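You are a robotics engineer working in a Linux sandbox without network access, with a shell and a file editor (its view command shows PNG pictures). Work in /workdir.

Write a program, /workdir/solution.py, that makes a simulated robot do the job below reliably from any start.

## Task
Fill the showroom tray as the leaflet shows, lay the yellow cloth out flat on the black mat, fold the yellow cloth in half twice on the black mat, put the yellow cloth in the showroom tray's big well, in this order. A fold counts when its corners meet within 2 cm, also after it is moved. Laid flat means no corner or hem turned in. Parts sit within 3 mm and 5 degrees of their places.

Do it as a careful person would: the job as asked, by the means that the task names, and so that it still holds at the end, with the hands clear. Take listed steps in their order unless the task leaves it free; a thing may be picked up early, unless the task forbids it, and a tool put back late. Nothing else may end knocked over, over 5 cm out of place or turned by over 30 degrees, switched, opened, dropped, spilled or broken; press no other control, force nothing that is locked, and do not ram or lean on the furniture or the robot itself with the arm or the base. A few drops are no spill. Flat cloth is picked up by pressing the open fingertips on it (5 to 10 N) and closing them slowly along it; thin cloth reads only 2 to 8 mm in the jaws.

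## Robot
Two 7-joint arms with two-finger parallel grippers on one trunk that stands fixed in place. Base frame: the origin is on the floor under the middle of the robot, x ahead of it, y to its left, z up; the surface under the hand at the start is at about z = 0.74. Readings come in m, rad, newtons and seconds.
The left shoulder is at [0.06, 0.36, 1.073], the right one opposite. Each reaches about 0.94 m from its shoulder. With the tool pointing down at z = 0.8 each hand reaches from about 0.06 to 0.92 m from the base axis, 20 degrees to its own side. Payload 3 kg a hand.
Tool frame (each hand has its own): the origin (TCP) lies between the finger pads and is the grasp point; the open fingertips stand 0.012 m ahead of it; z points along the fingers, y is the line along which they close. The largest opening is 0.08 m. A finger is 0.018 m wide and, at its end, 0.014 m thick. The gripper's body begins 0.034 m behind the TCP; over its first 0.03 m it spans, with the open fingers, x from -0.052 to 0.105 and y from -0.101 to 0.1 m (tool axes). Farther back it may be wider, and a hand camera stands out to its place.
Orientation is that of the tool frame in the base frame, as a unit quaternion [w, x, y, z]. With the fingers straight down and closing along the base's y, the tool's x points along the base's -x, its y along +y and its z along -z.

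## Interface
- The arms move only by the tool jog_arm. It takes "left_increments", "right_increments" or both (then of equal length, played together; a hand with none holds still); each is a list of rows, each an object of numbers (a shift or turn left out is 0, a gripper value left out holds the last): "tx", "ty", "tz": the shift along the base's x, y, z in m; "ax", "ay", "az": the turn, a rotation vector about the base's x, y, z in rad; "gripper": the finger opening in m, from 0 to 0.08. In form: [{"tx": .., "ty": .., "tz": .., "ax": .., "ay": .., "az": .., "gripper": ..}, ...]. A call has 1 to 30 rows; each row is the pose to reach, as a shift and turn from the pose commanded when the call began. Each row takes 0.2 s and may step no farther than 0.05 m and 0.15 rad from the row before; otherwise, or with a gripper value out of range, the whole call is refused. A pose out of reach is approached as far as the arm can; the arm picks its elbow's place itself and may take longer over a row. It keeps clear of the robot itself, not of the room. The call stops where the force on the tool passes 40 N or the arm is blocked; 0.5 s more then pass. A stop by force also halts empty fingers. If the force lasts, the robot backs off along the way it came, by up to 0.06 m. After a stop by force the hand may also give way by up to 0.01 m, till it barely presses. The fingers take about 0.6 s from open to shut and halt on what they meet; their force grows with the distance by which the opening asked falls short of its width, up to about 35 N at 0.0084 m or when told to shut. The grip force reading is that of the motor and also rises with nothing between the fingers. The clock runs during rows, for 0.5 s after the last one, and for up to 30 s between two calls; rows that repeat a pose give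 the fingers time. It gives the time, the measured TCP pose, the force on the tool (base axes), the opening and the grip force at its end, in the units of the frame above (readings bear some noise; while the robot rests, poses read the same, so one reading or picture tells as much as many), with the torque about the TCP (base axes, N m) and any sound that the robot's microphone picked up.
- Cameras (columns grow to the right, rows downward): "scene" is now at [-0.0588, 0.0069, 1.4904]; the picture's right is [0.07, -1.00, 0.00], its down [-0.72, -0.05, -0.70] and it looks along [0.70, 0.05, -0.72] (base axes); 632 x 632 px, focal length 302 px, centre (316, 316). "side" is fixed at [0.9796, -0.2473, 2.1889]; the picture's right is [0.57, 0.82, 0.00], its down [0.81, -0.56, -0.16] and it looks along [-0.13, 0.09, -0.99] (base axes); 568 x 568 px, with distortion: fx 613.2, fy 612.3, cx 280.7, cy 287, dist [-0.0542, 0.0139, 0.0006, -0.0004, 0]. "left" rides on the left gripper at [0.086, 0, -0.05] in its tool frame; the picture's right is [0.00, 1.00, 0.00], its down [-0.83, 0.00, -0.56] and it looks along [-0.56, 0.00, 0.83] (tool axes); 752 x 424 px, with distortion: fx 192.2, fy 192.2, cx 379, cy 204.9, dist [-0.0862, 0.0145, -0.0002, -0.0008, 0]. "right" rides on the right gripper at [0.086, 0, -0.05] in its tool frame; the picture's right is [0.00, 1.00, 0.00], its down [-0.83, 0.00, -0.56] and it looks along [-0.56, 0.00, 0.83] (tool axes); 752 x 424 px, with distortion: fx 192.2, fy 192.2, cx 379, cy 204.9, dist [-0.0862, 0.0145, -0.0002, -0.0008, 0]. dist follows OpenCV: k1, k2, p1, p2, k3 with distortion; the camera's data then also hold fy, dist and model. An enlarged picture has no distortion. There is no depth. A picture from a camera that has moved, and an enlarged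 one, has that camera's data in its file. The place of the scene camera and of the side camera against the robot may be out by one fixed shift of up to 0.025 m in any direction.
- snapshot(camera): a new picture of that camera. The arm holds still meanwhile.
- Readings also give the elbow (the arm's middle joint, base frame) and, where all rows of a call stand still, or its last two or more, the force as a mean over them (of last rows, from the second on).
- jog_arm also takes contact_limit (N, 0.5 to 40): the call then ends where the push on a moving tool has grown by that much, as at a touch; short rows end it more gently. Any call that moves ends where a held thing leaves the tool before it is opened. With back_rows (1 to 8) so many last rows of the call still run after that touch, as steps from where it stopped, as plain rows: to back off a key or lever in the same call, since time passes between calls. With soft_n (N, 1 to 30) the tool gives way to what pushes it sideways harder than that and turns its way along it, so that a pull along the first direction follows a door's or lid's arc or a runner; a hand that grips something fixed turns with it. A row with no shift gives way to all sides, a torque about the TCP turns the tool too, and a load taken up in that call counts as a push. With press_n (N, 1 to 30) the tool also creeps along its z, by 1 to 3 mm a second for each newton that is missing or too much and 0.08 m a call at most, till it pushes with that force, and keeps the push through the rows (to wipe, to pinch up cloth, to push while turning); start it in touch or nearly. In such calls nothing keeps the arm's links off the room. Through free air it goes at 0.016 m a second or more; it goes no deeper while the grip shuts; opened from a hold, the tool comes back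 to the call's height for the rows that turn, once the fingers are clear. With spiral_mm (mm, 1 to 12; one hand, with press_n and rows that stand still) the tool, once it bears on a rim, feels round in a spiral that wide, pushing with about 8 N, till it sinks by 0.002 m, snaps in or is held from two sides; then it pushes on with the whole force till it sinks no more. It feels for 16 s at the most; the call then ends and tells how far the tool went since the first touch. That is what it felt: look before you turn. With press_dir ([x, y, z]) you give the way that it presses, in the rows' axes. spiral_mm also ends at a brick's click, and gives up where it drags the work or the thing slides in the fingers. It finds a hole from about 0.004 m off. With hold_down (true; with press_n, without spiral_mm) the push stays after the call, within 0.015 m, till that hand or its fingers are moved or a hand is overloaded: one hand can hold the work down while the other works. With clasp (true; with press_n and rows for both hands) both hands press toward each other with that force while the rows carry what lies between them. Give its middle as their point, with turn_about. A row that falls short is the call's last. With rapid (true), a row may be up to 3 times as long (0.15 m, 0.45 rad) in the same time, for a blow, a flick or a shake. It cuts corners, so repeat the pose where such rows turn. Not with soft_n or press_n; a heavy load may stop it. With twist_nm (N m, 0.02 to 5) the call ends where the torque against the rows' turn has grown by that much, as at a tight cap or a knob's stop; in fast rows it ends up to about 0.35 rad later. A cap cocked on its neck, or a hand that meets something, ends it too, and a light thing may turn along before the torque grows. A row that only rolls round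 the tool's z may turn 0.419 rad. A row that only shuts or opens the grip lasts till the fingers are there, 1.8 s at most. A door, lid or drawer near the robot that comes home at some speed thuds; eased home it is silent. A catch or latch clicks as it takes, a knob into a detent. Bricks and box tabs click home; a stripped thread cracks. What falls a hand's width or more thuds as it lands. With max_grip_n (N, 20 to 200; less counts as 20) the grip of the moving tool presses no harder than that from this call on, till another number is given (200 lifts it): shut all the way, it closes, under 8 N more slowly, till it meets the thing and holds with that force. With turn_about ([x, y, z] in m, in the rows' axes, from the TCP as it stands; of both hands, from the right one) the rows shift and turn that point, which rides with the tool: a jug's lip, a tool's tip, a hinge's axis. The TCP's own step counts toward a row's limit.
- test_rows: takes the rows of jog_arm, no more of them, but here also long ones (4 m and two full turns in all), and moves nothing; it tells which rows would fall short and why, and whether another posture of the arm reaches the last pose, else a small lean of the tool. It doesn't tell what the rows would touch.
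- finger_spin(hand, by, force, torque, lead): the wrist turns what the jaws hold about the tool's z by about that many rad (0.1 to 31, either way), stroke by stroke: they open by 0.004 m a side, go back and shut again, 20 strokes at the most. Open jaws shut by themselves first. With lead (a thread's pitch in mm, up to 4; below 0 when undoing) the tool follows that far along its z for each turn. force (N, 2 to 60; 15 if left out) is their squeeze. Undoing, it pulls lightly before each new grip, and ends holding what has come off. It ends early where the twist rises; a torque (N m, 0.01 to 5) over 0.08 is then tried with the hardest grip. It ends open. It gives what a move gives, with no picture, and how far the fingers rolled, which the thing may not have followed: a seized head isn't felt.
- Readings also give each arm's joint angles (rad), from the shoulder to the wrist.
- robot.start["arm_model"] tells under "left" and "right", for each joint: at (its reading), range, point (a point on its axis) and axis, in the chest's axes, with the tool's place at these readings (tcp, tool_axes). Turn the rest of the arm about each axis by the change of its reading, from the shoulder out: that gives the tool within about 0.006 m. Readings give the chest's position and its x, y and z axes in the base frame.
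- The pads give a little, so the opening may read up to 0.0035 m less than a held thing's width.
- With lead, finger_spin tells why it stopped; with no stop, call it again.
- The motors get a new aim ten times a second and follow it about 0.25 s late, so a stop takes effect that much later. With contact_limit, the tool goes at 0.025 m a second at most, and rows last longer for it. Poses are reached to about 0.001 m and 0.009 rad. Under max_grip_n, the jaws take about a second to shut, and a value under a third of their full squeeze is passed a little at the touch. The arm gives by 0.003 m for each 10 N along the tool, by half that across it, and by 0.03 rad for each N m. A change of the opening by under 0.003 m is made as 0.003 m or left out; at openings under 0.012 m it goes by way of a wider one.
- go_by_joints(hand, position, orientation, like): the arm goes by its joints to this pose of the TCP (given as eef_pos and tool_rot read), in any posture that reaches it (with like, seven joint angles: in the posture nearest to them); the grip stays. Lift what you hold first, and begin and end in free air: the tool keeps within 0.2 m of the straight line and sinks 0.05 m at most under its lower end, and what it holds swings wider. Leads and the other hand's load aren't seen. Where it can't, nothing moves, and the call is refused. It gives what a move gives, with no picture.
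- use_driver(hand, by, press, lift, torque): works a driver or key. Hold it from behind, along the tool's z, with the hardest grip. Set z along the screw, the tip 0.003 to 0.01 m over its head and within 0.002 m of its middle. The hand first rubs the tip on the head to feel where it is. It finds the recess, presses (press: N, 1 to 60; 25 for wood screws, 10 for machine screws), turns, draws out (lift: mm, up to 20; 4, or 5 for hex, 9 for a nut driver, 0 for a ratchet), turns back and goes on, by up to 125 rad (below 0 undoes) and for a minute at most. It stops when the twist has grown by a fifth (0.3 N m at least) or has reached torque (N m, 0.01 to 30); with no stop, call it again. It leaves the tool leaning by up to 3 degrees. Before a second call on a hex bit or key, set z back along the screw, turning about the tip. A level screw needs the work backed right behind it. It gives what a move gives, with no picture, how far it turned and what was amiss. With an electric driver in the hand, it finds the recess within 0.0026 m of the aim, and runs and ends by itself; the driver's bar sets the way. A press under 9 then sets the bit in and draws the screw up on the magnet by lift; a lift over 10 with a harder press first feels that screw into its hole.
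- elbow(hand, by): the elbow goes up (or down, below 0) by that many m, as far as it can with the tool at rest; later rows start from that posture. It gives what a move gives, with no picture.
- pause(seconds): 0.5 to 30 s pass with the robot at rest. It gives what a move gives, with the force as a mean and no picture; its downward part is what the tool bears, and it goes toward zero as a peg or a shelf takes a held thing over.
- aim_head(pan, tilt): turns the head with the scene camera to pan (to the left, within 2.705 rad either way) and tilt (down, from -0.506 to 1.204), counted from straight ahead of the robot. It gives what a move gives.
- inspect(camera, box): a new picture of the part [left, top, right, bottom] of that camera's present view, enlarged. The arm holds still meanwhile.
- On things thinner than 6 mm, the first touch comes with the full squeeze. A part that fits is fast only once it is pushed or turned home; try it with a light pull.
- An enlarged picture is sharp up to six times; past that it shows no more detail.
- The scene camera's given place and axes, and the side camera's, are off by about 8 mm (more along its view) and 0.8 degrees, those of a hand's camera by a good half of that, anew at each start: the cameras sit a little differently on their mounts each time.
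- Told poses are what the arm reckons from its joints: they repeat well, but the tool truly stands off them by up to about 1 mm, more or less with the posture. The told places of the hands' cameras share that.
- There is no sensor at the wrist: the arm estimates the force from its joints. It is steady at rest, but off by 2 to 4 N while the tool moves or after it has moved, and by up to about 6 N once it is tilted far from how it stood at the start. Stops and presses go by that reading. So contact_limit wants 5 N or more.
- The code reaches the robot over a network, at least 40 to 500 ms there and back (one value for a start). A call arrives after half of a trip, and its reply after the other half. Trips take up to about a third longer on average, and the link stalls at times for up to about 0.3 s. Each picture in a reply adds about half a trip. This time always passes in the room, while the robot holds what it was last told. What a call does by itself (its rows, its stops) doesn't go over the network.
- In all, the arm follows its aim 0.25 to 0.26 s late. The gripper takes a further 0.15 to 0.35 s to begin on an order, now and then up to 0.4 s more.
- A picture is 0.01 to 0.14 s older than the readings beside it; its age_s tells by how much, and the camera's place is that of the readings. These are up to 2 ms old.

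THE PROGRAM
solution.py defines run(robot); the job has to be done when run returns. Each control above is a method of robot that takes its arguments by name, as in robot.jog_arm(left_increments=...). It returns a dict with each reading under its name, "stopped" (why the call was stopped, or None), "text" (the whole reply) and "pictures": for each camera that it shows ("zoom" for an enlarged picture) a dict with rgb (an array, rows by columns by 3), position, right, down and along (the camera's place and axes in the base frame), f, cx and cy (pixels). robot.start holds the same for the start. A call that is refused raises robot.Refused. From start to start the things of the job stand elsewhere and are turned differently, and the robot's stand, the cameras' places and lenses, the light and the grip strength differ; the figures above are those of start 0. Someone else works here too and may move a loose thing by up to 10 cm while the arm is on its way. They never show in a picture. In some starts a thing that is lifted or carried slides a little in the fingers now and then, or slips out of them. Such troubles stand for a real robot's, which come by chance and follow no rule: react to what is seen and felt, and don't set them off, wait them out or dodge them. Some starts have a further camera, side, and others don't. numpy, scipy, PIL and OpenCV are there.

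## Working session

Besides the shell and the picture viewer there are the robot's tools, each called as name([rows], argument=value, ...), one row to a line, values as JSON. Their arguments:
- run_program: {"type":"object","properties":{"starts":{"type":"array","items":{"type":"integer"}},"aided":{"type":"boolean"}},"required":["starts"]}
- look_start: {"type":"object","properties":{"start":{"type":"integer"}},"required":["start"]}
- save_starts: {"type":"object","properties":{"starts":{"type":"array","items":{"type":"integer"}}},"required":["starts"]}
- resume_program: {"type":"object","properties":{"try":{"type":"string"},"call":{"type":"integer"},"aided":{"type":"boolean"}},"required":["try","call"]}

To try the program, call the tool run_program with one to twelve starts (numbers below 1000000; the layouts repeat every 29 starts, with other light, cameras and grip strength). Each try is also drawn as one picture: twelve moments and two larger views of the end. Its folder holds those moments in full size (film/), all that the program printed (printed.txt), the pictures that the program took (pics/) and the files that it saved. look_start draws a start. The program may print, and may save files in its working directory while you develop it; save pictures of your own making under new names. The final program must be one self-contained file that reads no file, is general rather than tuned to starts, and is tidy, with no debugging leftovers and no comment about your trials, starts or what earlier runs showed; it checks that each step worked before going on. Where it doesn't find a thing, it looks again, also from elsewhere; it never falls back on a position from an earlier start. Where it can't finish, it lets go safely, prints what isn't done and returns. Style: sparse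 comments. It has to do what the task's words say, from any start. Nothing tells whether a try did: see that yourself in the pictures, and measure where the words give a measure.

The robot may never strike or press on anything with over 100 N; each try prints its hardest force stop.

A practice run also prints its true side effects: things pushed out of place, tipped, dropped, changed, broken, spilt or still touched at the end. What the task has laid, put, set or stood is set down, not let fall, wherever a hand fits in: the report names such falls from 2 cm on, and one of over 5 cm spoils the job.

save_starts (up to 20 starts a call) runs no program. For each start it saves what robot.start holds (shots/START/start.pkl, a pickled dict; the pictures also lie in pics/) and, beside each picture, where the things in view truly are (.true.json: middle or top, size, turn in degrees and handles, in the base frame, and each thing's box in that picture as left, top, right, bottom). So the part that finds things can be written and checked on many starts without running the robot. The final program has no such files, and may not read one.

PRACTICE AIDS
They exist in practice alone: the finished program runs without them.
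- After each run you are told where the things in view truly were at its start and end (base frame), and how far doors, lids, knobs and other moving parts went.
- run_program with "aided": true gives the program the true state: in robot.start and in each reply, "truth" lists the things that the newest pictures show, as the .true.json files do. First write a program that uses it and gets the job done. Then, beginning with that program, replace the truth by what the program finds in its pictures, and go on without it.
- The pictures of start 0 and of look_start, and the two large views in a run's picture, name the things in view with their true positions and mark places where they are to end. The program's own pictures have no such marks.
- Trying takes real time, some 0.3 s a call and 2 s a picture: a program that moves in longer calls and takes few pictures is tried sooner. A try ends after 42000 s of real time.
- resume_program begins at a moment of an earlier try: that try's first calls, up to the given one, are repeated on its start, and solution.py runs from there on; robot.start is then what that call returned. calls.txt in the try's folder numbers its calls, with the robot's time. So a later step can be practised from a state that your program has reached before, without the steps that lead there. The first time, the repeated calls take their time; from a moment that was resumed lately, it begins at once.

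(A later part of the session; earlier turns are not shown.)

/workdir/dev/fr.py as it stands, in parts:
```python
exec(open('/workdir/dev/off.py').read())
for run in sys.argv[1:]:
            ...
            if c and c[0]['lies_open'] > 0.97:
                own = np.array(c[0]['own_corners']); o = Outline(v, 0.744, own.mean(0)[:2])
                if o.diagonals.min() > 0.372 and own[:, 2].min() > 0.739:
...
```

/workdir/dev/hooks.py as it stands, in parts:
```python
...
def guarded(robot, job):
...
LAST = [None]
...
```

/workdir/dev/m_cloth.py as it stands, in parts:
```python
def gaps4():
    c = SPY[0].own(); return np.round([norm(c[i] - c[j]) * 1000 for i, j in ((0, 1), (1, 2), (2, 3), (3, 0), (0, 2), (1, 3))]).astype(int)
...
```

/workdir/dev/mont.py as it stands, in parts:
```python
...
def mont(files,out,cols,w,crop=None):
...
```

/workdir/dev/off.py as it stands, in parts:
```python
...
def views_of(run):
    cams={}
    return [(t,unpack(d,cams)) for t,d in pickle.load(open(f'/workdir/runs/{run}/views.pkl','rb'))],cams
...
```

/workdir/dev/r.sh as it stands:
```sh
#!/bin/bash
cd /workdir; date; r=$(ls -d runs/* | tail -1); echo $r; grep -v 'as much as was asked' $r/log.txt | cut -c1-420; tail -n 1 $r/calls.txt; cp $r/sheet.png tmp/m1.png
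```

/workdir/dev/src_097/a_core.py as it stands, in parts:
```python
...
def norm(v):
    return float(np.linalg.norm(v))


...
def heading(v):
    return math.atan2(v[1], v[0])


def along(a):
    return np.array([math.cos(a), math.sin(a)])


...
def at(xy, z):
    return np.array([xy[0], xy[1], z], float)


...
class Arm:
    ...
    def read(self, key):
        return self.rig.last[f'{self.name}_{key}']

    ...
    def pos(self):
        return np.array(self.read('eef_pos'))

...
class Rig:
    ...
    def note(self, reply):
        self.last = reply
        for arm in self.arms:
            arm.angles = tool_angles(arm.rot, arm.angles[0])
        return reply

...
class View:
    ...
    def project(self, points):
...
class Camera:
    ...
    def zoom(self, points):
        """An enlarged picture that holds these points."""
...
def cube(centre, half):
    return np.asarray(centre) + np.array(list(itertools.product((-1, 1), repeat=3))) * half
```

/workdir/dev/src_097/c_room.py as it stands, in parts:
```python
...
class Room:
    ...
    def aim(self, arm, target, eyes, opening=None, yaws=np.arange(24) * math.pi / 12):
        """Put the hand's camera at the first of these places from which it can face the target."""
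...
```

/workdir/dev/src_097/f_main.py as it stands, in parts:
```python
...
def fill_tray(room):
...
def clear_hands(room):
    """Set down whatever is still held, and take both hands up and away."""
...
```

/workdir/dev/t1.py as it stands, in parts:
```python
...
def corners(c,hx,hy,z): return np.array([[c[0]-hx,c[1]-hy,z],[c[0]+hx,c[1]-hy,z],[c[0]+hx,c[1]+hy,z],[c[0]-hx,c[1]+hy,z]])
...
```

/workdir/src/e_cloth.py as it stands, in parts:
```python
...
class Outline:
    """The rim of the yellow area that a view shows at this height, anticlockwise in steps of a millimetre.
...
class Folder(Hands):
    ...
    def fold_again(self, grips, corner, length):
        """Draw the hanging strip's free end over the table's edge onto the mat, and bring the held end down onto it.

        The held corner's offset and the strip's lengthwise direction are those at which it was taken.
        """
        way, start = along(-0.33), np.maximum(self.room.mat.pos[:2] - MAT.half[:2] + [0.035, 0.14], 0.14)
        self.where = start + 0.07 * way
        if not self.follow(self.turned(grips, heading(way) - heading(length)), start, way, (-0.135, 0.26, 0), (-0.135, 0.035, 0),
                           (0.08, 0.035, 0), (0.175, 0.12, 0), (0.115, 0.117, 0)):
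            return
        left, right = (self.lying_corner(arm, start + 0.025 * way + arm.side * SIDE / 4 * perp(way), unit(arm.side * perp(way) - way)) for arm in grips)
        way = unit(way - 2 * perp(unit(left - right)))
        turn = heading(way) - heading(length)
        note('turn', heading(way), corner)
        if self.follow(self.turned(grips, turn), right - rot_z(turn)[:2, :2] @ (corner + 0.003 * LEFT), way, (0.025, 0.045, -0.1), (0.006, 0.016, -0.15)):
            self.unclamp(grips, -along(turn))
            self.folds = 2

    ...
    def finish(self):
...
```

```bash
cd /workdir && dev/r.sh; H=0.11 W=300 C=5 python3 dev/pick.py 097 165:1348 166:786 172:692,1550 168:912; grep -E -A9 "^(574|1[34][0-9][0-9])  > fold_once" runs/097_start172/log.txt | cut -c1-200; grep -E -A9 "^639  > fold_once" runs/097_start166/log.txt | cut -c1-200
```

```text
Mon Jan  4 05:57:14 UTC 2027
runs/100_start170
837 LOOK f2 27% at [560 124] sides [125 141 127 136] diag [180 194] dent 0 bulge 12 | open 0.25 gaps [ 2 15  2 15 14 17] top 0.764 [[479, 96, 719], [478, 94, 718], [485, 105, 710], [487, 106, 711]]
837  > stow [0.468 0.092]
837   stow [0.4977 0.1024] [-0.8508  0.0524  0.    ]
852    open [[479, 96, 719], [478, 94, 718], [485, 105, 710], [487, 106, 711]] max 17 [0.08, 0.08]
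863    open [[470, 96, 745], [468, 94, 745], [470, 104, 744], [477, 104, 743]] max 14 [0.08, 0.0035]
886    open [[689, -388, 781], [691, -389, 785], [683, -384, 781], [682, -387, 778]] max 12 [0.08, 0.0298]
889    open [[706, -373, 749], [707, -374, 749], [696, -372, 755], [693, -378, 756]] max 16 [0.08, 0.0298]
895    open [[706, -373, 748], [707, -374, 749], [696, -372, 749], [693, -378, 750]] max 15 [0.08, 0.0]
904 LOOK f2 27% at [ 640 -439] sides [134 138 141 126] diag [185 195] dent 0 bulge 6 | open 0.27 gaps [ 1  9  6 10  8 11] top 0.765 [[706, -373, 749], [707, -374, 749], [703, -368, 755], [700, -373, 757]]
481 903.9 s inspect
574  > fold_once
    pinched 0.002 0.002 | 8:4.8/-0.2 8:7.1/-0.3 6:5.5/0.0,7.6/0.3
    corner [475.  86.] expected [475.  86.] [[475, 93, 730], [480, 83, 732], [671, -111, 741], [663, -102, 741]]
648  > fold_again [-0.062 -0.035] [ 0.707 -0.707]
    corner [632. 210.] expected [631. 205.] [[675, 73, 888], [680, 64, 881], [585, 83, 744], [590, 88, 746]]
    corner [584.  84.] expected [588.  77.] [[675, 73, 888], [680, 64, 881], [585, 83, 744], [590, 88, 746]]
662   turn -0.3516690469315937 [-0.0617 -0.0346]
692 LOOK f2 27% at [666 119] sides [150 140 123 127] diag [184 197] dent 5 bulge 14 | open 0.25 gaps [18  6  6 21 22  7] top 0.785 [[577, 99, 756], [586, 85, 749], [585, 83, 743], [590, 87, 744]]
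692  > shove
713 LOOK f2 24% at [558 141] sides [145 142 105 125] diag [176 187] dent 9 bulge 19 | open 0.24 gaps [16 14  6 26 28 13] top 0.785 [[468, 142, 738], [473, 127, 738], [482, 118, 733], [485, 123, 735]]
--
1425  > fold_once
    pinched 0.002 0.002 | 6:1.8/0.2 6:5.7/-0.3 7:2.0/0.1,7.6/0.5 7:6.9/-0.1,7.9/0.5
    corner [475.  86.] expected [475.  86.] [[661, -98, 755], [483, 84, 724], [481, 92, 722], [665, -107, 741]]
1507  > fold_again [-0.061 -0.036] [ 0.707 -0.707]
    corner [626. 205.] expected [631. 205.] [[588, 74, 743], [682, 64, 882], [678, 70, 886], [586, 80, 752]]
    corner [582.  83.] expected [588.  77.] [[588, 74, 743], [682, 64, 882], [678, 71, 886], [586, 80, 752]]
1521   turn -0.3401274553685208 [-0.0607 -0.0362]
1550 LOOK f2 25% at [661 118] sides [121 143 125 137] diag [182 190] dent 1 bulge 10 | open 0.24 gaps [10 10 13  6 18  5] top 0.78 [[585, 75, 743], [586, 84, 747], [580, 92, 745], [584, 80, 746]]
1550  > shove
1568 LOOK f2 24% at [555 139] sides [120 142 120 126] diag [175 184] dent 0 bulge 7 | open 0.24 gaps [20 11 12 19 26  5] top 0.78 [[491, 102, 718], [480, 111, 732], [475, 120, 727], [477, 108, 729]]
639  > fold_once
    pinched 0.0018 0.0018 | 4:6.3/0.2 7:6.6/0.3,4.9/0.4
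    corner [476.  85.] expected [476.  85.] [[481, 91, 725], [482, 83, 735], [673, -111, 741], [666, -104, 741]]
726  > fold_again [-0.062 -0.036] [ 0.707 -0.707]
    corner [627. 259.] expected [629. 256.] [[674, 120, 886], [677, 114, 880], [581, 130, 743], [587, 130, 744]]
    corner [581. 131.] expected [585. 128.] [[674, 120, 886], [677, 114, 880], [581, 130, 743], [587, 130, 744]]
741   turn -0.3390603240026515 [-0.0623 -0.0359]
786 LOOK f2 28% at [663 167] sides [145 139 125 141] diag [191 197] dent 2 bulge 13 | open 0.26 gaps [22 14  6 14  9 10] top 0.779 [[573, 133, 743], [591, 124, 751], [581, 130, 743], [587, 130, 744]]
786  > shove
807 LOOK f2 26% at [557 192] sides [136 137 119 127] diag [179 188] dent 1 bulge 17 | open 0.25 gaps [22 14  5 17 15 13] top 0.777 [[472, 174, 712], [476, 163, 731], [482, 165, 718], [484, 167, 722]]
```

View /workdir/tmp/m1.png

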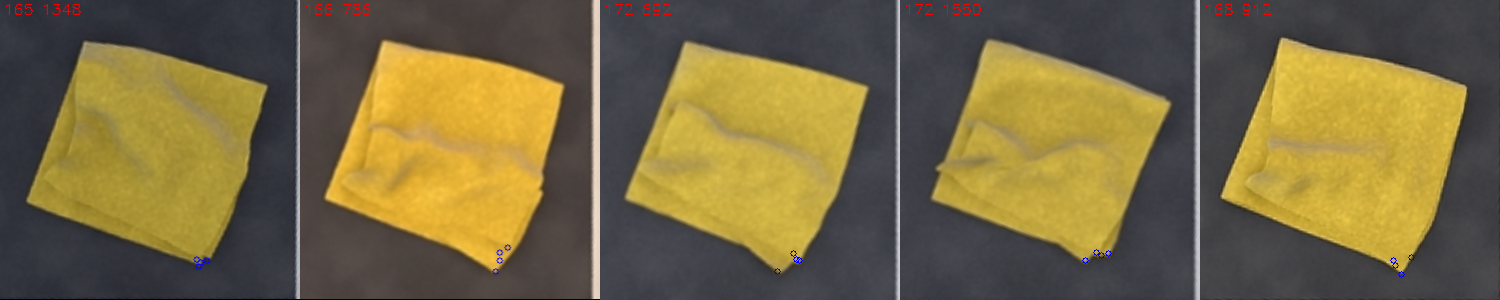

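```bash
cd /workdir && python3 - <<'EOF'
from dev.ed import sub
sub('src/e_cloth.py', ("""        turn = heading(way) - heading(length)
        note('turn'""", """        turn = heading(way) - heading(length) + 0.06
        note('turn'"""))
EOF
cat > dev/k4.py <<'EOF'

def closeups(F):
    room, arm = F.room, F.rig.right
    c = at(Outline(LAST[0], 0.752, F.where).corners[2], 0.752) - [0.012, 0.012, 0]
    for h in (0.78, 0.0, 1.57):
        if room.aim(arm, c, [c + at(d * along(h), 0.17) for d in (0.15, 0.11, 0.07)]): arm.camera.zoom(cube(c, [0.04, 0.04, 0.01]))
def job(robot):
    rig = Rig(robot); room = Room(rig); fill_tray(room); LIMIT[0] = 70
    print('%.0f' % SPY[0].t, 'TRAY FILLED')
    pickle.dump(dict(start={k: robot.start[k] for k in ('arm_model', 'chest position')}, cams={c.name: (c.mount.tolist(), c.gain.tolist()) for c in (rig.head, rig.left.camera, rig.right.camera)},
                     well=room.tray.pos.tolist(), leaflet=[v.tolist() for v in room.leaflet]), open('base.pkl', 'wb'))
    ends = []
    for k in range(3):
        F = Folder(room)
        if k: F.where = room.tray.pos[:2]
        F.finish(); ends.append(int(gaps4().max())); closeups(F)
        if SPY[0].t > 2100: break
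    clear_hands(room); return str(ends)
def run(robot): guarded(robot, job)
EOF
dev/mk.sh m_cloth k4; cat dev/s.py
```

```text
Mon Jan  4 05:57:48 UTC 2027
# compact summary of a batch: one token per look
import sys, re, glob
for r in sorted(glob.glob('runs/%s_*' % sys.argv[1])):
    if len(sys.argv) > 2 and not any(r.endswith('start' + s) for s in sys.argv[2:]): continue
    L = open(r + '/log.txt').read().split('\n'); out = []
    k = next((i for i, l in enumerate(L) if 'TRAY FILLED' in l), None)
    print('==', r[5:], sum('MOVE' in l for l in L), 'moves', L[k] if k is not None else '')
    for l in L[(k or -1) + 1:]:
        m = re.match(r'(\d+) LOOK f(\d) (\d+)% at \[\s*(-?\d+)\s+(-?\d+)\].*gaps \[(.*?)\]', l)
        if m:
            g = list(map(int, m[6].split()))
            out.append('[%s: %s,%s gap %d]' % (m[1], m[4], m[5], max(g)) if m[2] != '0' else m[3] + '%')
        elif ' > ' in l and 'spread' not in l: out.append(l.split('>')[1].split()[0].replace('fold_', 'F') + ('@' + l.split()[0] if 'fold_once' in l else ''))
        elif 'carry failed' in l: out.append('LOST' if 'left the tool' in l else 'CARRYFAIL(' + l[:110] + ')')
        elif l.startswith('   [') and 'as much as was asked' not in l and 'left the tool' not in l: out.append('<' + l.strip()[:110] + '>')
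        elif 'Trouble' in l or 'Error' in l: out.append(l.strip()[:100])
        elif re.match(r'\d+ +(MARK|layers|neat)', l): out.append('{' + ' '.join(l.split()[1:]) + '}')
    print(' '.join(out))
```

run_program(starts=[173,174,175,176,177,178,179,180], aided=true)

```text
start 173: the program ran to its end; ended at 3008 s after 1381 calls; force stops 0; side effects: none; picture: runs/101_start173/film.png
truly, at the start (base frame, m): small cleaner bottle middle [0.849, -0.009, 0.78], turned -65.0 degrees; round watch charger middle [0.699, -0.033, 0.746], turned -97.0 degrees; green watch head middle [0.722, -0.158, 0.745], turned -82.0 degrees; green strap pack middle [0.56, -0.077, 0.772], turned 112.0 degrees; round watch charger middle [0.669, 0.031, 0.746], turned 46.0 degrees; purple watch head middle [0.861, -0.133, 0.745], turned 51.0 degrees; purple strap pack middle [0.763, 0.022, 0.772], turned 109.0 degrees; round watch charger middle [0.661, -0.2, 0.746], turned 35.0 degrees; orange watch head middle [0.585, -0.196, 0.745], turned 136.0 degrees; orange strap pack middle [0.594, 0.005, 0.772], turned -8.0 degrees; round watch charger middle [0.637, -0.066, 0.746], turned -178.0 degrees; red watch head middle [0.783, -0.053, 0.745], turned 91.0 degrees; red strap pack middle [0.758, -0.107, 0.772], turned -10.0 degrees; yellow cloth middle [0.769, 0.234, 0.758], its own corners [[0.742, 0.334, 0.743], [0.755, 0.248, 0.744], [0.766, 0.098, 0.743], [0.69, 0.224, 0.744]], 30% lying open; black mat top [0.73, 0.24, 0.742], turned -90.0 degrees; showroom tray's big well top [0.638, -0.335, 0.748], turned -90.0 degrees
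truly, at the end (base frame, m): small cleaner bottle middle [0.848, -0.475, 0.788], turned -95.0 degrees; round watch charger middle [0.849, -0.325, 0.754], turned -128.0 degrees; green watch head middle [0.771, -0.282, 0.753], turned -90.0 degrees; green strap pack middle [0.574, -0.47, 0.78], turned 90.0 degrees; round watch charger middle [0.849, -0.425, 0.754], turned 45.0 degrees; purple watch head middle [0.77, -0.344, 0.753], turned -91.0 degrees; purple strap pack middle [0.618, -0.471, 0.78], turned 90.0 degrees; round watch charger middle [0.847, -0.275, 0.754], turned 35.0 degrees; orange watch head middle [0.771, -0.405, 0.753], turned -91.0 degrees; orange strap pack middle [0.662, -0.471, 0.78], turned 90.0 degrees; round watch charger middle [0.849, -0.375, 0.754], turned -28.0 degrees; red watch head middle [0.77, -0.468, 0.753], turned -90.0 degrees; red strap pack middle [0.706, -0.47, 0.78], turned -90.0 degrees; yellow cloth middle [0.647, -0.337, 0.756], its own corners [[0.704, -0.258, 0.749], [0.706, -0.272, 0.749], [0.696, -0.275, 0.763], [0.686, -0.28, 0.754]], 25% lying open; black mat top [0.73, 0.24, 0.742], turned -90.0 degrees; showroom tray's big well top [0.638, -0.335, 0.748], turned -90.0 degrees
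[18, 17, 29]

start 174: the program ran to its end; ended at 2151 s after 969 calls; force stops 1, the hardest at 43 N; side effects: none; picture: runs/101_start174/film.png
truly, at the start (base frame, m): small cleaner bottle middle [0.645, -0.198, 0.78], turned -129.0 degrees; round watch charger middle [0.862, -0.05, 0.746], turned 97.0 degrees; green watch head middle [0.747, -0.205, 0.745], turned -100.0 degrees; green strap pack middle [0.697, 0.03, 0.772], turned -19.0 degrees; round watch charger middle [0.663, -0.105, 0.746], turned -9.0 degrees; purple watch head middle [0.725, -0.14, 0.745], turned -1.0 degrees; purple strap pack middle [0.719, -0.044, 0.772], turned -171.0 degrees; round watch charger middle [0.812, 0.021, 0.746], turned 145.0 degrees; orange watch head middle [0.568, -0.189, 0.745], turned -154.0 degrees; orange strap pack middle [0.785, -0.127, 0.772], turned -156.0 degrees; round watch charger middle [0.634, -0.016, 0.746], turned -162.0 degrees; red watch head middle [0.561, -0.063, 0.745], turned 131.0 degrees; red strap pack middle [0.787, -0.056, 0.772], turned -68.0 degrees; yellow cloth middle [0.757, 0.263, 0.759], its own corners [[0.731, 0.367, 0.743], [0.724, 0.287, 0.743], [0.747, 0.14, 0.743], [0.69, 0.222, 0.756]], 25% lying open; black mat top [0.73, 0.24, 0.742], turned -90.0 degrees; showroom tray's big well top [0.638, -0.335, 0.748], turned -90.0 degrees
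truly, at the end (base frame, m): small cleaner bottle middle [0.848, -0.475, 0.788], turned -130.0 degrees; round watch charger middle [0.848, -0.425, 0.754], turned 6.0 degrees; green watch head middle [0.77, -0.282, 0.753], turned -90.0 degrees; green strap pack middle [0.574, -0.47, 0.78], turned -90.0 degrees; round watch charger middle [0.848, -0.325, 0.754], turned 97.0 degrees; purple watch head middle [0.77, -0.344, 0.753], turned -90.0 degrees; purple strap pack middle [0.618, -0.471, 0.78], turned -90.0 degrees; round watch charger middle [0.847, -0.375, 0.754], turned 85.0 degrees; orange watch head middle [0.77, -0.405, 0.753], turned -90.0 degrees; orange strap pack middle [0.662, -0.47, 0.78], turned -90.0 degrees; round watch charger middle [0.849, -0.275, 0.754], turned -162.0 degrees; red watch head middle [0.77, -0.468, 0.753], turned -90.0 degrees; red strap pack middle [0.707, -0.47, 0.78], turned -90.0 degrees; yellow cloth middle [0.646, -0.328, 0.754], its own corners [[0.704, -0.284, 0.769], [0.71, -0.266, 0.752], [0.704, -0.259, 0.758], [0.697, -0.266, 0.754]], 24% lying open; black mat top [0.73, 0.24, 0.742], turned -90.0 degrees; showroom tray's big well top [0.638, -0.335, 0.748], turned -90.0 degrees
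[6, 20, 27]

start 175: the program ran to its end; ended at 2160 s after 941 calls; force stops 0; side effects: none; picture: runs/101_start175/film.png
truly, at the start (base frame, m): small cleaner bottle middle [0.679, 0.065, 0.78], turned 163.0 degrees; round watch charger middle [0.832, 0.011, 0.746], turned 148.0 degrees; green watch head middle [0.709, -0.142, 0.745], turned -85.0 degrees; green strap pack middle [0.742, -0.014, 0.772], turned -132.0 degrees; round watch charger middle [0.561, -0.092, 0.746], turned 47.0 degrees; purple watch head middle [0.871, -0.069, 0.745], turned -19.0 degrees; purple strap pack middle [0.59, 0.061, 0.772], turned -162.0 degrees; round watch charger middle [0.632, -0.087, 0.746], turned -157.0 degrees; orange watch head middle [0.645, -0.025, 0.745], turned 94.0 degrees; orange strap pack middle [0.863, -0.132, 0.772], turned 0.0 degrees; round watch charger middle [0.767, 0.049, 0.746], turned -39.0 degrees; red watch head middle [0.603, -0.156, 0.745], turned -119.0 degrees; red strap pack middle [0.539, 0.065, 0.772], turned -93.0 degrees; yellow cloth middle [0.74, 0.292, 0.757], its own corners [[0.699, 0.39, 0.743], [0.716, 0.303, 0.744], [0.758, 0.149, 0.743], [0.662, 0.289, 0.746]], 28% lying open; black mat top [0.73, 0.29, 0.742], turned -90.0 degrees; showroom tray's big well top [0.638, -0.285, 0.748], turned -90.0 degrees
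truly, at the end (base frame, m): small cleaner bottle middle [0.848, -0.424, 0.788], turned 163.0 degrees; round watch charger middle [0.848, -0.325, 0.754], turned 88.0 degrees; green watch head middle [0.77, -0.232, 0.753], turned -90.0 degrees; green strap pack middle [0.574, -0.42, 0.78], turned -90.0 degrees; round watch charger middle [0.848, -0.225, 0.754], turned 47.0 degrees; purple watch head middle [0.771, -0.294, 0.753], turned -90.0 degrees; purple strap pack middle [0.618, -0.419, 0.78], turned -90.0 degrees; round watch charger middle [0.848, -0.275, 0.754], turned 159.0 degrees; orange watch head middle [0.77, -0.355, 0.753], turned -90.0 degrees; orange strap pack middle [0.662, -0.42, 0.78], turned -90.0 degrees; round watch charger middle [0.848, -0.375, 0.754], turned -84.0 degrees; red watch head middle [0.769, -0.418, 0.753], turned -89.0 degrees; red strap pack middle [0.705, -0.42, 0.78], turned -90.0 degrees; yellow cloth middle [0.639, -0.292, 0.752], its own corners [[0.702, -0.227, 0.758], [0.706, -0.23, 0.759], [0.7, -0.227, 0.749], [0.699, -0.226, 0.749]], 24% lying open; black mat top [0.73, 0.29, 0.742], turned -90.0 degrees; showroom tray's big well top [0.638, -0.285, 0.748], turned -90.0 degrees
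[19, 13]

start 176: the program ran to its end; ended at 3335 s after 1418 calls; force stops 0; side effects: none; picture: runs/101_start176/film.png
truly, at the start (base frame, m): small cleaner bottle middle [0.648, 0.009, 0.78], turned -90.0 degrees; round watch charger middle [0.641, -0.091, 0.746], turned -127.0 degrees; green watch head middle [0.739, -0.189, 0.745], turned -66.0 degrees; green strap pack middle [0.827, -0.135, 0.772], turned -6.0 degrees; round watch charger middle [0.646, -0.157, 0.746], turned -91.0 degrees; purple watch head middle [0.907, -0.109, 0.745], turned -22.0 degrees; purple strap pack middle [0.698, -0.002, 0.772], turned 73.0 degrees; round watch charger middle [0.751, -0.104, 0.746], turned 109.0 degrees; orange watch head middle [0.587, -0.002, 0.745], turned 110.0 degrees; orange strap pack middle [0.813, -0.076, 0.772], turned -42.0 degrees; round watch charger middle [0.841, -0.205, 0.746], turned 114.0 degrees; red watch head middle [0.829, 0.014, 0.745], turned 110.0 degrees; red strap pack middle [0.754, -0.027, 0.772], turned -106.0 degrees; yellow cloth middle [0.786, 0.245, 0.761], its own corners [[0.817, 0.328, 0.743], [0.79, 0.24, 0.743], [0.709, 0.143, 0.743], [0.723, 0.296, 0.744]], 28% lying open; black mat top [0.78, 0.24, 0.742], turned -90.0 degrees; showroom tray's big well top [0.688, -0.335, 0.748], turned -90.0 degrees
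truly, at the end (base frame, m): small cleaner bottle middle [0.897, -0.475, 0.788], turned -90.0 degrees; round watch charger middle [0.898, -0.325, 0.754], turned 157.0 degrees; green watch head middle [0.821, -0.282, 0.753], turned -90.0 degrees; green strap pack middle [0.624, -0.47, 0.78], turned -90.0 degrees; round watch charger middle [0.898, -0.275, 0.754], turned -61.0 degrees; purple watch head middle [0.82, -0.343, 0.753], turned -90.0 degrees; purple strap pack middle [0.668, -0.469, 0.78], turned 90.0 degrees; round watch charger middle [0.898, -0.425, 0.754], turned 34.0 degrees; orange watch head middle [0.82, -0.406, 0.753], turned -89.0 degrees; orange strap pack middle [0.712, -0.47, 0.78], turned -90.0 degrees; round watch charger middle [0.898, -0.375, 0.754], turned -21.0 degrees; red watch head middle [0.82, -0.467, 0.753], turned -90.0 degrees; red strap pack middle [0.757, -0.47, 0.78], turned -90.0 degrees; yellow cloth middle [0.694, -0.339, 0.755], its own corners [[0.751, -0.271, 0.749], [0.751, -0.282, 0.76], [0.753, -0.274, 0.756], [0.758, -0.271, 0.754]], 26% lying open; black mat top [0.78, 0.24, 0.742], turned -90.0 degrees; showroom tray's big well top [0.688, -0.335, 0.748], turned -90.0 degrees
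[17, 16]

start 177: the program ran to its end; ended at 2584 s after 1087 calls; force stops 0; side effects: none; picture: runs/101_start177/film.png
truly, at the start (base frame, m): small cleaner bottle middle [0.714, -0.177, 0.78], turned 123.0 degrees; round watch charger middle [0.664, -0.283, 0.746], turned 71.0 degrees; green watch head middle [0.769, -0.3, 0.745], turned -76.0 degrees; green strap pack middle [0.76, -0.129, 0.772], turned 174.0 degrees; round watch charger middle [0.833, -0.244, 0.746], turned -59.0 degrees; purple watch head middle [0.878, -0.3, 0.745], turned -2.0 degrees; purple strap pack middle [0.65, -0.225, 0.772], turned -36.0 degrees; round watch charger middle [0.699, -0.114, 0.746], turned 104.0 degrees; orange watch head middle [0.812, -0.18, 0.745], turned 79.0 degrees; orange strap pack middle [0.924, -0.305, 0.772], turned 92.0 degrees; round watch charger middle [0.91, -0.195, 0.746], turned 9.0 degrees; red watch head middle [0.598, -0.158, 0.745], turned -95.0 degrees; red strap pack middle [0.826, -0.116, 0.772], turned -77.0 degrees; yellow cloth middle [0.739, 0.133, 0.761], its own corners [[0.773, 0.215, 0.743], [0.738, 0.133, 0.743], [0.673, 0.02, 0.743], [0.699, 0.187, 0.745]], 25% lying open; black mat top [0.78, 0.14, 0.742], turned -90.0 degrees; showroom tray's big well top [0.688, -0.435, 0.748], turned -90.0 degrees
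truly, at the end (base frame, m): small cleaner bottle middle [0.897, -0.574, 0.788], turned 122.0 degrees; round watch charger middle [0.898, -0.525, 0.754], turned 41.0 degrees; green watch head middle [0.82, -0.382, 0.753], turned -90.0 degrees; green strap pack middle [0.624, -0.57, 0.78], turned -90.0 degrees; round watch charger middle [0.899, -0.425, 0.754], turned -44.0 degrees; purple watch head middle [0.82, -0.444, 0.753], turned -90.0 degrees; purple strap pack middle [0.667, -0.57, 0.78], turned -90.0 degrees; round watch charger middle [0.898, -0.375, 0.754], turned 164.0 degrees; orange watch head middle [0.82, -0.505, 0.753], turned -90.0 degrees; orange strap pack middle [0.712, -0.57, 0.78], turned 90.0 degrees; round watch charger middle [0.898, -0.476, 0.754], turned -51.0 degrees; red watch head middle [0.82, -0.567, 0.753], turned -90.0 degrees; red strap pack middle [0.756, -0.57, 0.78], turned -90.0 degrees; yellow cloth middle [0.695, -0.434, 0.753], its own corners [[0.749, -0.348, 0.755], [0.753, -0.362, 0.753], [0.75, -0.374, 0.759], [0.747, -0.369, 0.753]], 27% lying open; black mat top [0.78, 0.14, 0.742], turned -90.0 degrees; showroom tray's big well top [0.688, -0.435, 0.748], turned -90.0 degrees
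[13, 15, 26]

start 178: the program ran to its end; ended at 3927 s after 1812 calls; force stops 1, the hardest at 40 N; side effects: none; picture: runs/101_start178/film.png
truly, at the start (base frame, m): small cleaner bottle middle [0.65, 0.018, 0.78], turned -12.0 degrees; round watch charger middle [0.543, -0.195, 0.746], turned -93.0 degrees; green watch head middle [0.722, -0.16, 0.745], turned -65.0 degrees; green strap pack middle [0.76, -0.044, 0.772], turned 175.0 degrees; round watch charger middle [0.666, -0.039, 0.746], turned -144.0 degrees; purple watch head middle [0.585, -0.11, 0.745], turned 81.0 degrees; purple strap pack middle [0.772, 0.011, 0.772], turned -96.0 degrees; round watch charger middle [0.871, -0.038, 0.746], turned -129.0 degrees; orange watch head middle [0.644, -0.181, 0.745], turned 4.0 degrees; orange strap pack middle [0.823, -0.197, 0.772], turned 28.0 degrees; round watch charger middle [0.57, 0.005, 0.746], turned 158.0 degrees; red watch head middle [0.842, -0.123, 0.745], turned -14.0 degrees; red strap pack middle [0.651, -0.103, 0.772], turned -28.0 degrees; yellow cloth middle [0.761, 0.232, 0.762], its own corners [[0.765, 0.32, 0.743], [0.759, 0.231, 0.743], [0.727, 0.109, 0.743], [0.701, 0.264, 0.743]], 25% lying open; black mat top [0.73, 0.24, 0.742], turned -90.0 degrees; showroom tray's big well top [0.638, -0.335, 0.748], turned -90.0 degrees
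truly, at the end (base frame, m): small cleaner bottle middle [0.848, -0.475, 0.788], turned -12.0 degrees; round watch charger middle [0.848, -0.324, 0.754], turned 118.0 degrees; green watch head middle [0.77, -0.282, 0.753], turned -89.0 degrees; green strap pack middle [0.575, -0.47, 0.78], turned -90.0 degrees; round watch charger middle [0.848, -0.375, 0.754], turned -147.0 degrees; purple watch head middle [0.769, -0.344, 0.753], turned -90.0 degrees; purple strap pack middle [0.618, -0.47, 0.78], turned -90.0 degrees; round watch charger middle [0.848, -0.424, 0.754], turned 140.0 degrees; orange watch head middle [0.77, -0.406, 0.753], turned -90.0 degrees; orange strap pack middle [0.662, -0.471, 0.78], turned 90.0 degrees; round watch charger middle [0.848, -0.275, 0.754], turned 143.0 degrees; red watch head middle [0.77, -0.468, 0.753], turned -90.0 degrees; red strap pack middle [0.706, -0.47, 0.78], turned -90.0 degrees; yellow cloth middle [0.638, -0.341, 0.752], its own corners [[0.7, -0.277, 0.758], [0.691, -0.286, 0.75], [0.702, -0.271, 0.752], [0.7, -0.283, 0.757]], 25% lying open; black mat top [0.73, 0.24, 0.742], turned -90.0 degrees; showroom tray's big well top [0.638, -0.335, 0.748], turned -90.0 degrees
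[28, 19]

start 179: the program ran to its end; ended at 117 s after 73 calls; force stops 0; side effects: none; picture: runs/101_start179/film.png
truly, at the start (base frame, m): small cleaner bottle middle [0.69, 0.039, 0.78], turned -2.0 degrees; round watch charger middle [0.572, -0.066, 0.746], turned 121.0 degrees; green watch head middle [0.74, -0.127, 0.745], turned -86.0 degrees; green strap pack middle [0.686, -0.083, 0.772], turned 87.0 degrees; round watch charger middle [0.682, -0.016, 0.746], turned 125.0 degrees; purple watch head middle [0.629, -0.125, 0.745], turned 177.0 degrees; purple strap pack middle [0.841, 0.002, 0.772], turned -88.0 degrees; round watch charger middle [0.62, 0.021, 0.746], turned -17.0 degrees; orange watch head middle [0.558, -0.137, 0.745], turned -86.0 degrees; orange strap pack middle [0.775, -0.001, 0.772], turned 31.0 degrees; round watch charger middle [0.559, 0.064, 0.746], turned -28.0 degrees; red watch head middle [0.876, -0.127, 0.745], turned 87.0 degrees; red strap pack middle [0.812, -0.113, 0.772], turned 106.0 degrees; yellow cloth middle [0.713, 0.288, 0.758], its own corners [[0.732, 0.367, 0.743], [0.719, 0.275, 0.743], [0.65, 0.158, 0.743], [0.661, 0.35, 0.755]], 30% lying open; black mat top [0.73, 0.29, 0.742], turned -90.0 degrees; showroom tray's big well top [0.638, -0.285, 0.748], turned -90.0 degrees
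truly, at the end (base frame, m): small cleaner bottle middle [0.69, 0.039, 0.78], turned -2.0 degrees; round watch charger middle [0.572, -0.066, 0.746], turned 121.0 degrees; green watch head middle [0.74, -0.127, 0.745], turned -86.0 degrees; green strap pack middle [0.686, -0.083, 0.772], turned 87.0 degrees; round watch charger middle [0.682, -0.016, 0.746], turned 125.0 degrees; purple watch head middle [0.629, -0.125, 0.745], turned 177.0 degrees; purple strap pack middle [0.841, 0.002, 0.772], turned -88.0 degrees; round watch charger middle [0.62, 0.021, 0.746], turned -17.0 degrees; orange watch head middle [0.558, -0.137, 0.745], turned -86.0 degrees; orange strap pack middle [0.775, -0.001, 0.772], turned 31.0 degrees; round watch charger middle [0.559, 0.064, 0.746], turned -28.0 degrees; red watch head middle [0.876, -0.127, 0.745], turned 87.0 degrees; red strap pack middle [0.812, -0.113, 0.772], turned 106.0 degrees; yellow cloth middle [0.713, 0.288, 0.758], its own corners [[0.732, 0.367, 0.743], [0.719, 0.275, 0.743], [0.65, 0.158, 0.743], [0.661, 0.35, 0.755]], 30% lying open; black mat top [0.73, 0.29, 0.742], turned -90.0 degrees; showroom tray's big well top [0.638, -0.285, 0.748], turned -90.0 degrees
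Trouble('not all parts were found')

start 180: the program ran to its end; ended at 2282 s after 944 calls; force stops 0; side effects: none; picture: runs/101_start180/film.png
truly, at the start (base frame, m): small cleaner bottle middle [0.754, -0.111, 0.78], turned 4.0 degrees; round watch charger middle [0.56, -0.032, 0.746], turned 36.0 degrees; green watch head middle [0.697, -0.251, 0.745], turned -60.0 degrees; green strap pack middle [0.619, -0.041, 0.772], turned 58.0 degrees; round watch charger middle [0.71, -0.178, 0.746], turned 35.0 degrees; purple watch head middle [0.758, -0.251, 0.745], turned -84.0 degrees; purple strap pack middle [0.592, -0.173, 0.772], turned -26.0 degrees; round watch charger middle [0.846, -0.129, 0.746], turned -1.0 degrees; orange watch head middle [0.561, -0.233, 0.745], turned -67.0 degrees; orange strap pack middle [0.592, -0.116, 0.772], turned -109.0 degrees; round watch charger middle [0.74, -0.037, 0.746], turned 90.0 degrees; red watch head middle [0.902, -0.203, 0.745], turned -11.0 degrees; red strap pack middle [0.855, -0.043, 0.772], turned 50.0 degrees; yellow cloth middle [0.659, 0.204, 0.757], its own corners [[0.702, 0.307, 0.743], [0.677, 0.217, 0.742], [0.602, 0.062, 0.743], [0.58, 0.235, 0.747]], 28% lying open; black mat top [0.73, 0.19, 0.742], turned -90.0 degrees; showroom tray's big well top [0.638, -0.385, 0.748], turned -90.0 degrees
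truly, at the end (base frame, m): small cleaner bottle middle [0.847, -0.526, 0.788], turned 4.0 degrees; round watch charger middle [0.848, -0.424, 0.754], turned 20.0 degrees; green watch head middle [0.77, -0.332, 0.753], turned -89.0 degrees; green strap pack middle [0.574, -0.52, 0.78], turned 89.0 degrees; round watch charger middle [0.849, -0.326, 0.754], turned 34.0 degrees; purple watch head middle [0.77, -0.394, 0.753], turned -90.0 degrees; purple strap pack middle [0.618, -0.52, 0.78], turned -90.0 degrees; round watch charger middle [0.849, -0.476, 0.754], turned -76.0 degrees; orange watch head middle [0.771, -0.456, 0.753], turned -89.0 degrees; orange strap pack middle [0.662, -0.521, 0.78], turned -90.0 degrees; round watch charger middle [0.849, -0.374, 0.754], turned 75.0 degrees; red watch head middle [0.77, -0.518, 0.753], turned -89.0 degrees; red strap pack middle [0.706, -0.521, 0.78], turned 90.0 degrees; yellow cloth middle [0.637, -0.394, 0.753], its own corners [[0.703, -0.336, 0.753], [0.697, -0.334, 0.752], [0.702, -0.334, 0.75], [0.707, -0.338, 0.749]], 25% lying open; black mat top [0.73, 0.19, 0.742], turned -90.0 degrees; showroom tray's big well top [0.638, -0.385, 0.748], turned -90.0 degrees
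[11, 11]
```

```bash
cd /workdir && sed -i "s/out.append('<' + l.strip()\[:110\] + '>')/out.append('<' + re.sub(r'out of reach, approached as far as the arm can: row \\\\d+ \\\\(row \\\\d+:| at its end.*/, \"\", l.strip())[:50] + '>')/" dev/s.py; python3 - <<'EOF'
import re
s=open('/workdir/dev/s.py').read().split('\n')
for i,l in enumerate(s):
    if "elif l.startswith('   [')" in l:
        s[i]="""        elif l.startswith('   [') and 'as much as was asked' not in l and 'left the tool' not in l: out.append('<' + re.sub(r'hand out of reach.*?\\(row \\d+: | at its end.*', '', l.strip())[:60] + '>')"""
open('/workdir/dev/s.py','w').write('\n'.join(s))
EOF
python3 dev/s.py 101
```

```text
== 101_start173 18 moves 509 TRAY FILLED
33% move 51% 72% 79% move 103% smooth move 102% smooth 101% move 104% Fonce@753 Fagain [882: 656,161 gap 5] shove [902: 562,186 gap 14] stow [970: 644,-339 gap 18] 26% fetch 39% 70% 63% 77% move 103% move 103% Fonce@1213 Fagain [1346: 657,161 gap 8] shove [1368: 562,182 gap 12] stow [1433: 643,-338 gap 19] fetch 44% 64% 81% move 106% Fonce@1620 Fagain [1745: 663,167 gap 7] shove [1772: 566,187 gap 18] stow [1834: 643,-335 gap 17] 26% fetch 46% 68% 77% move 105% move 105% Fonce@2059 Fagain [2190: 660,159 gap 9] shove [2212: 557,177 gap 17] stow [2273: 627,-349 gap 189] fetch 33% 50% 74% 78% move 101% smooth 92% 81% move 104% smooth move 103% smooth 97% 81% move 105% Fonce@2779 Fagain [2902: 665,175 gap 21] shove [2930: 560,201 gap 24] stow [2992: 648,-337 gap 29]
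== 101_start174 17 moves 563 TRAY FILLED
28% move 66% 45% 74% 74% move 95% smooth move 101% 93% 82% move 107% Fonce@916 Fagain [1042: 668,171 gap 8] shove [1062: 563,188 gap 14] stow [1132: 641,-342 gap 6] 25% fetch 41% 57% 75% move 104% Fonce@1321 Fagain [1446: 664,178 gap 27] shove [1474: 561,202 gap 29] stow [1541: 634,-337 gap 20] 27% fetch 40% 46% 54% 53% move 53% 79% move 102% Fonce@1883 Fagain [2014: 664,170 gap 11] shove <[2023.8] stopped in row 1 (left hand): the force on the tool> [2033: 664,171 gap 11] shove [2062: 557,195 gap 20] stow [2133: 647,-333 gap 27]
== 101_start175 16 moves 545 TRAY FILLED
32% move 42% 43% 42% fetch 33% 39% 41% fetch 45% 86% 80% move 103% smooth 92% 81% move 104% move 104% Fonce@1158 Fagain [1297: 647,221 gap 13] shove [1327: 560,248 gap 16] stow [1397: 643,-282 gap 19] 26% fetch 26% fetch 41% 66% 79% move 101% smooth move 100% smooth <[1682.3] left the arm is stretched; short by 0.031 m and 0.0> 88% 80% move 103% smooth move 102% smooth 97% 80% move 104% Fonce@1902 Fagain [2036: 660,221 gap 13] shove [2068: 565,238 gap 20] stow [2141: 636,-293 gap 13]
== 101_start176 21 moves 750 TRAY FILLED
33% move 34% 61% 67% 73% move 96% smooth 90% 75% move 104% move 104% Fonce@1137 move 104% smooth 97% 75% move 104% move 104% Fonce@1294 move 104% Fonce@1323 <[1353.4] right the arm is stretched; short by 0.015 m and 0.> CARRYFAIL(1353   carry failed None 0.002 0.002) <[1355.6] right the arm is stretched; short by 0.009 m and 0.> 31% 48% move 51% 67% 55% 79% move 102% Fonce@1664 move 102% smooth 91% 81% move 104% Fonce@1817 Fagain [1952: 712,168 gap 17] shove [1976: 612,190 gap 16] stow [2053: 700,-339 gap 17] 24% fetch 44% 49% move 48% 38% fetch 39% 73% 78% move 101% smooth 91% LOST 56% 51% move fetch 29% 70% 82% move 83% 87% 78% move 102% smooth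 98% 78% move 103% move 103% Fonce@3086 Fagain [3223: 709,170 gap 9] shove [3247: 616,184 gap 15] stow [3316: 693,-338 gap 16]
== 101_start177 17 moves 541 TRAY FILLED
28% 62% 86% 80% move 105% Fonce@750 Fagain [887: 709,98 gap 11] shove [908: 622,118 gap 12] shove [926: 620,119 gap 13] stow [999: 693,-440 gap 13] 28% fetch 38% 41% move 51% 48% move 69% 74% move 102% move 104% Fonce@1364 Fagain [1512: 707,98 gap 7] shove [1531: 607,115 gap 9] stow [1602: 696,-430 gap 15] 28% fetch 39% 36% move 34% 58% 78% move 104% Fonce@1891 Fagain [2033: 715,109 gap 15] shove [2054: 609,135 gap 22] stow [2130: 696,-425 gap 23] fetch 40% 69% 81% move 105% Fonce@2323 Fagain [2468: 717,109 gap 15] shove [2488: 610,133 gap 24] stow [2566: 695,-431 gap 26]
== 101_start178 20 moves 710 TRAY FILLED
30% move 33% 46% 58% 80% move 103% Fonce@916 Fagain [1044: 670,168 gap 16] shove [1064: 569,191 gap 13] stow [1127: 643,-341 gap 14] fetch 26% 24% 29% fetch 67% <[1345.9] left the arm would meet the other arm; short by 0.0> 67% 75% move 102% Fonce@1432 Fagain [1552: 670,172 gap 14] shove [1573: 580,199 gap 17] shove [1588: 568,201 gap 18] stow [1658: 647,-340 gap 19] fetch 46% 59% 81% move 105% Fonce@1829 Fagain [1954: 668,166 gap 28] shove [1981: 565,185 gap 29] stow [2046: 641,-336 gap 28] 27% fetch 58% CARRYFAIL(2165   carry failed stopped in row 7 (right hand): the force on the tool changed by as much as was asked; the ) 28% 30% 30% fetch 36% 39% 47% fetch 34% 31% move 33% 56% 76% move 97% smooth <[2762.9] left the arm is stretched; short by 0.005 m and 0.0> 92% <[2765.1] left the arm is stretched; short by 0.019 m and 0.0> 86% move 102% move 105% Fonce@2851 Fagain [2982: 664,151 gap 36] shove [3004: 574,164 gap 38] shove [3020: 568,165 gap 38] move 29% 30% 32% fetch 39% 42% 46% fetch 36% 39% 62%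 73% move 102% smooth 91% 82% move 105% move 106% Fonce@3682 Fagain [3810: 671,159 gap 18] shove [3829: 574,178 gap 17] shove [3845: 568,179 gap 18] stow [3911: 636,-341 gap 19]
== 101_start179 0 moves 
<[67.7] the right forearm leant on something, up to 48 N | st> raise Trouble('not all parts were found') <run_path>.Trouble: not all parts were found
== 101_start180 16 moves 588 TRAY FILLED
30% 58% 69% 50% 78% move 101% 93% 81% move 104% move 106% Fonce@1012 Fagain [1154: 665,113 gap 9] shove [1174: 564,132 gap 17] stow [1248: 640,-396 gap 11] 26% fetch 41% 46% 48% fetch 29% 33% 27% fetch 43% 37% 70% move 99% smooth move 102% smooth 96% 94% 81% move 105% Fonce@2017 Fagain [2165: 655,110 gap 15] shove [2186: 565,120 gap 14] stow [2263: 636,-399 gap 11]sed: -e expression #1, char 155: unknown option to 's'
```

```bash
cd /workdir && grep -v "^  File\|^    " runs/101_start179/log.txt | cut -c1-400; sed -n 40,73p runs/101_start179/calls.txt | tr '\n' ';'; cat > dev/cu.py <<'EOF'
# cu.py BATCH view-index : close-ups of the corner in the well
exec(open('/workdir/dev/off.py').read())
ims = []; W = int(os.environ.get('W', 260))
for r in sorted(glob.glob('/workdir/runs/%s_*' % sys.argv[1])):
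    V, cams = views_of(r.split('/')[-1]); last = -99; k = 0
    for tag, v in V:
        if not tag.startswith('closeups'): continue
        t = float(tag.split('@')[1]); k = 0 if t > last + 60 else k + 1; last = t
        if k != int(sys.argv[2]): continue
        own = np.array([x for x in v.things if 'cloth' in x['name']][0]['own_corners'])
        px = v.project(own); c = px.mean(0); h = 0.03 * v.focal[0] / norm(v.eye - own.mean(0)); s = W / (2 * h)
        im = cv2.warpAffine(v.rgb[..., ::-1], np.array([[s, 0, W / 2 - s * c[0]], [0, s, W / 2 - s * c[1]]]), (W, W))
        for p in px: cv2.circle(im, tuple(int(x) for x in (p - c) * s + W / 2), 2, (255, 0, 0), -1)
        cv2.putText(im, '%s %.0f g%.0f' % (r[-3:], t, 1000 * max(norm(a - b) for a in own for b in own)), (3, 14), 0, 0.5, (0, 0, 255), 1); ims.append(im)
mont(ims, '/workdir/tmp/m1.png', 6, W)
EOF
python3 dev/cu.py 101 0
```

```text
   [67.7] the right forearm leant on something, up to 48 N | stopped in row 8 (right hand): the arm was blocked (forearm on something outside); the commanded pose is now the measured one
Traceback (most recent call last):
<run_path>.Trouble: not all parts were found
40 52.1 s inspect;41 56.2 s jog_arm;42 56.2 s inspect;43 58.3 s jog_arm;44 58.3 s inspect;45 60.1 s jog_arm;46 62.8 s go_by_joints;47 67.7 s jog_arm;48 68.7 s jog_arm;49 72.3 s go_by_joints;50 77.1 s jog_arm;51 77.2 s inspect;52 81.8 s jog_arm;53 81.9 s inspect;54 83.5 s jog_arm;55 83.6 s inspect;56 85.0 s jog_arm;57 85.0 s inspect;58 86.8 s jog_arm;59 86.8 s inspect;60 90.0 s jog_arm;61 90.1 s inspect;62 92.6 s jog_arm;63 92.7 s inspect;64 95.8 s jog_arm;65 98.7 s jog_arm;66 98.8 s inspect;67 109.7 s jog_arm;68 113.0 s jog_arm;69 113.1 s inspect;70 115.1 s jog_arm;71 115.2 s inspect;72 116.6 s jog_arm;73 116.6 s inspect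;
```

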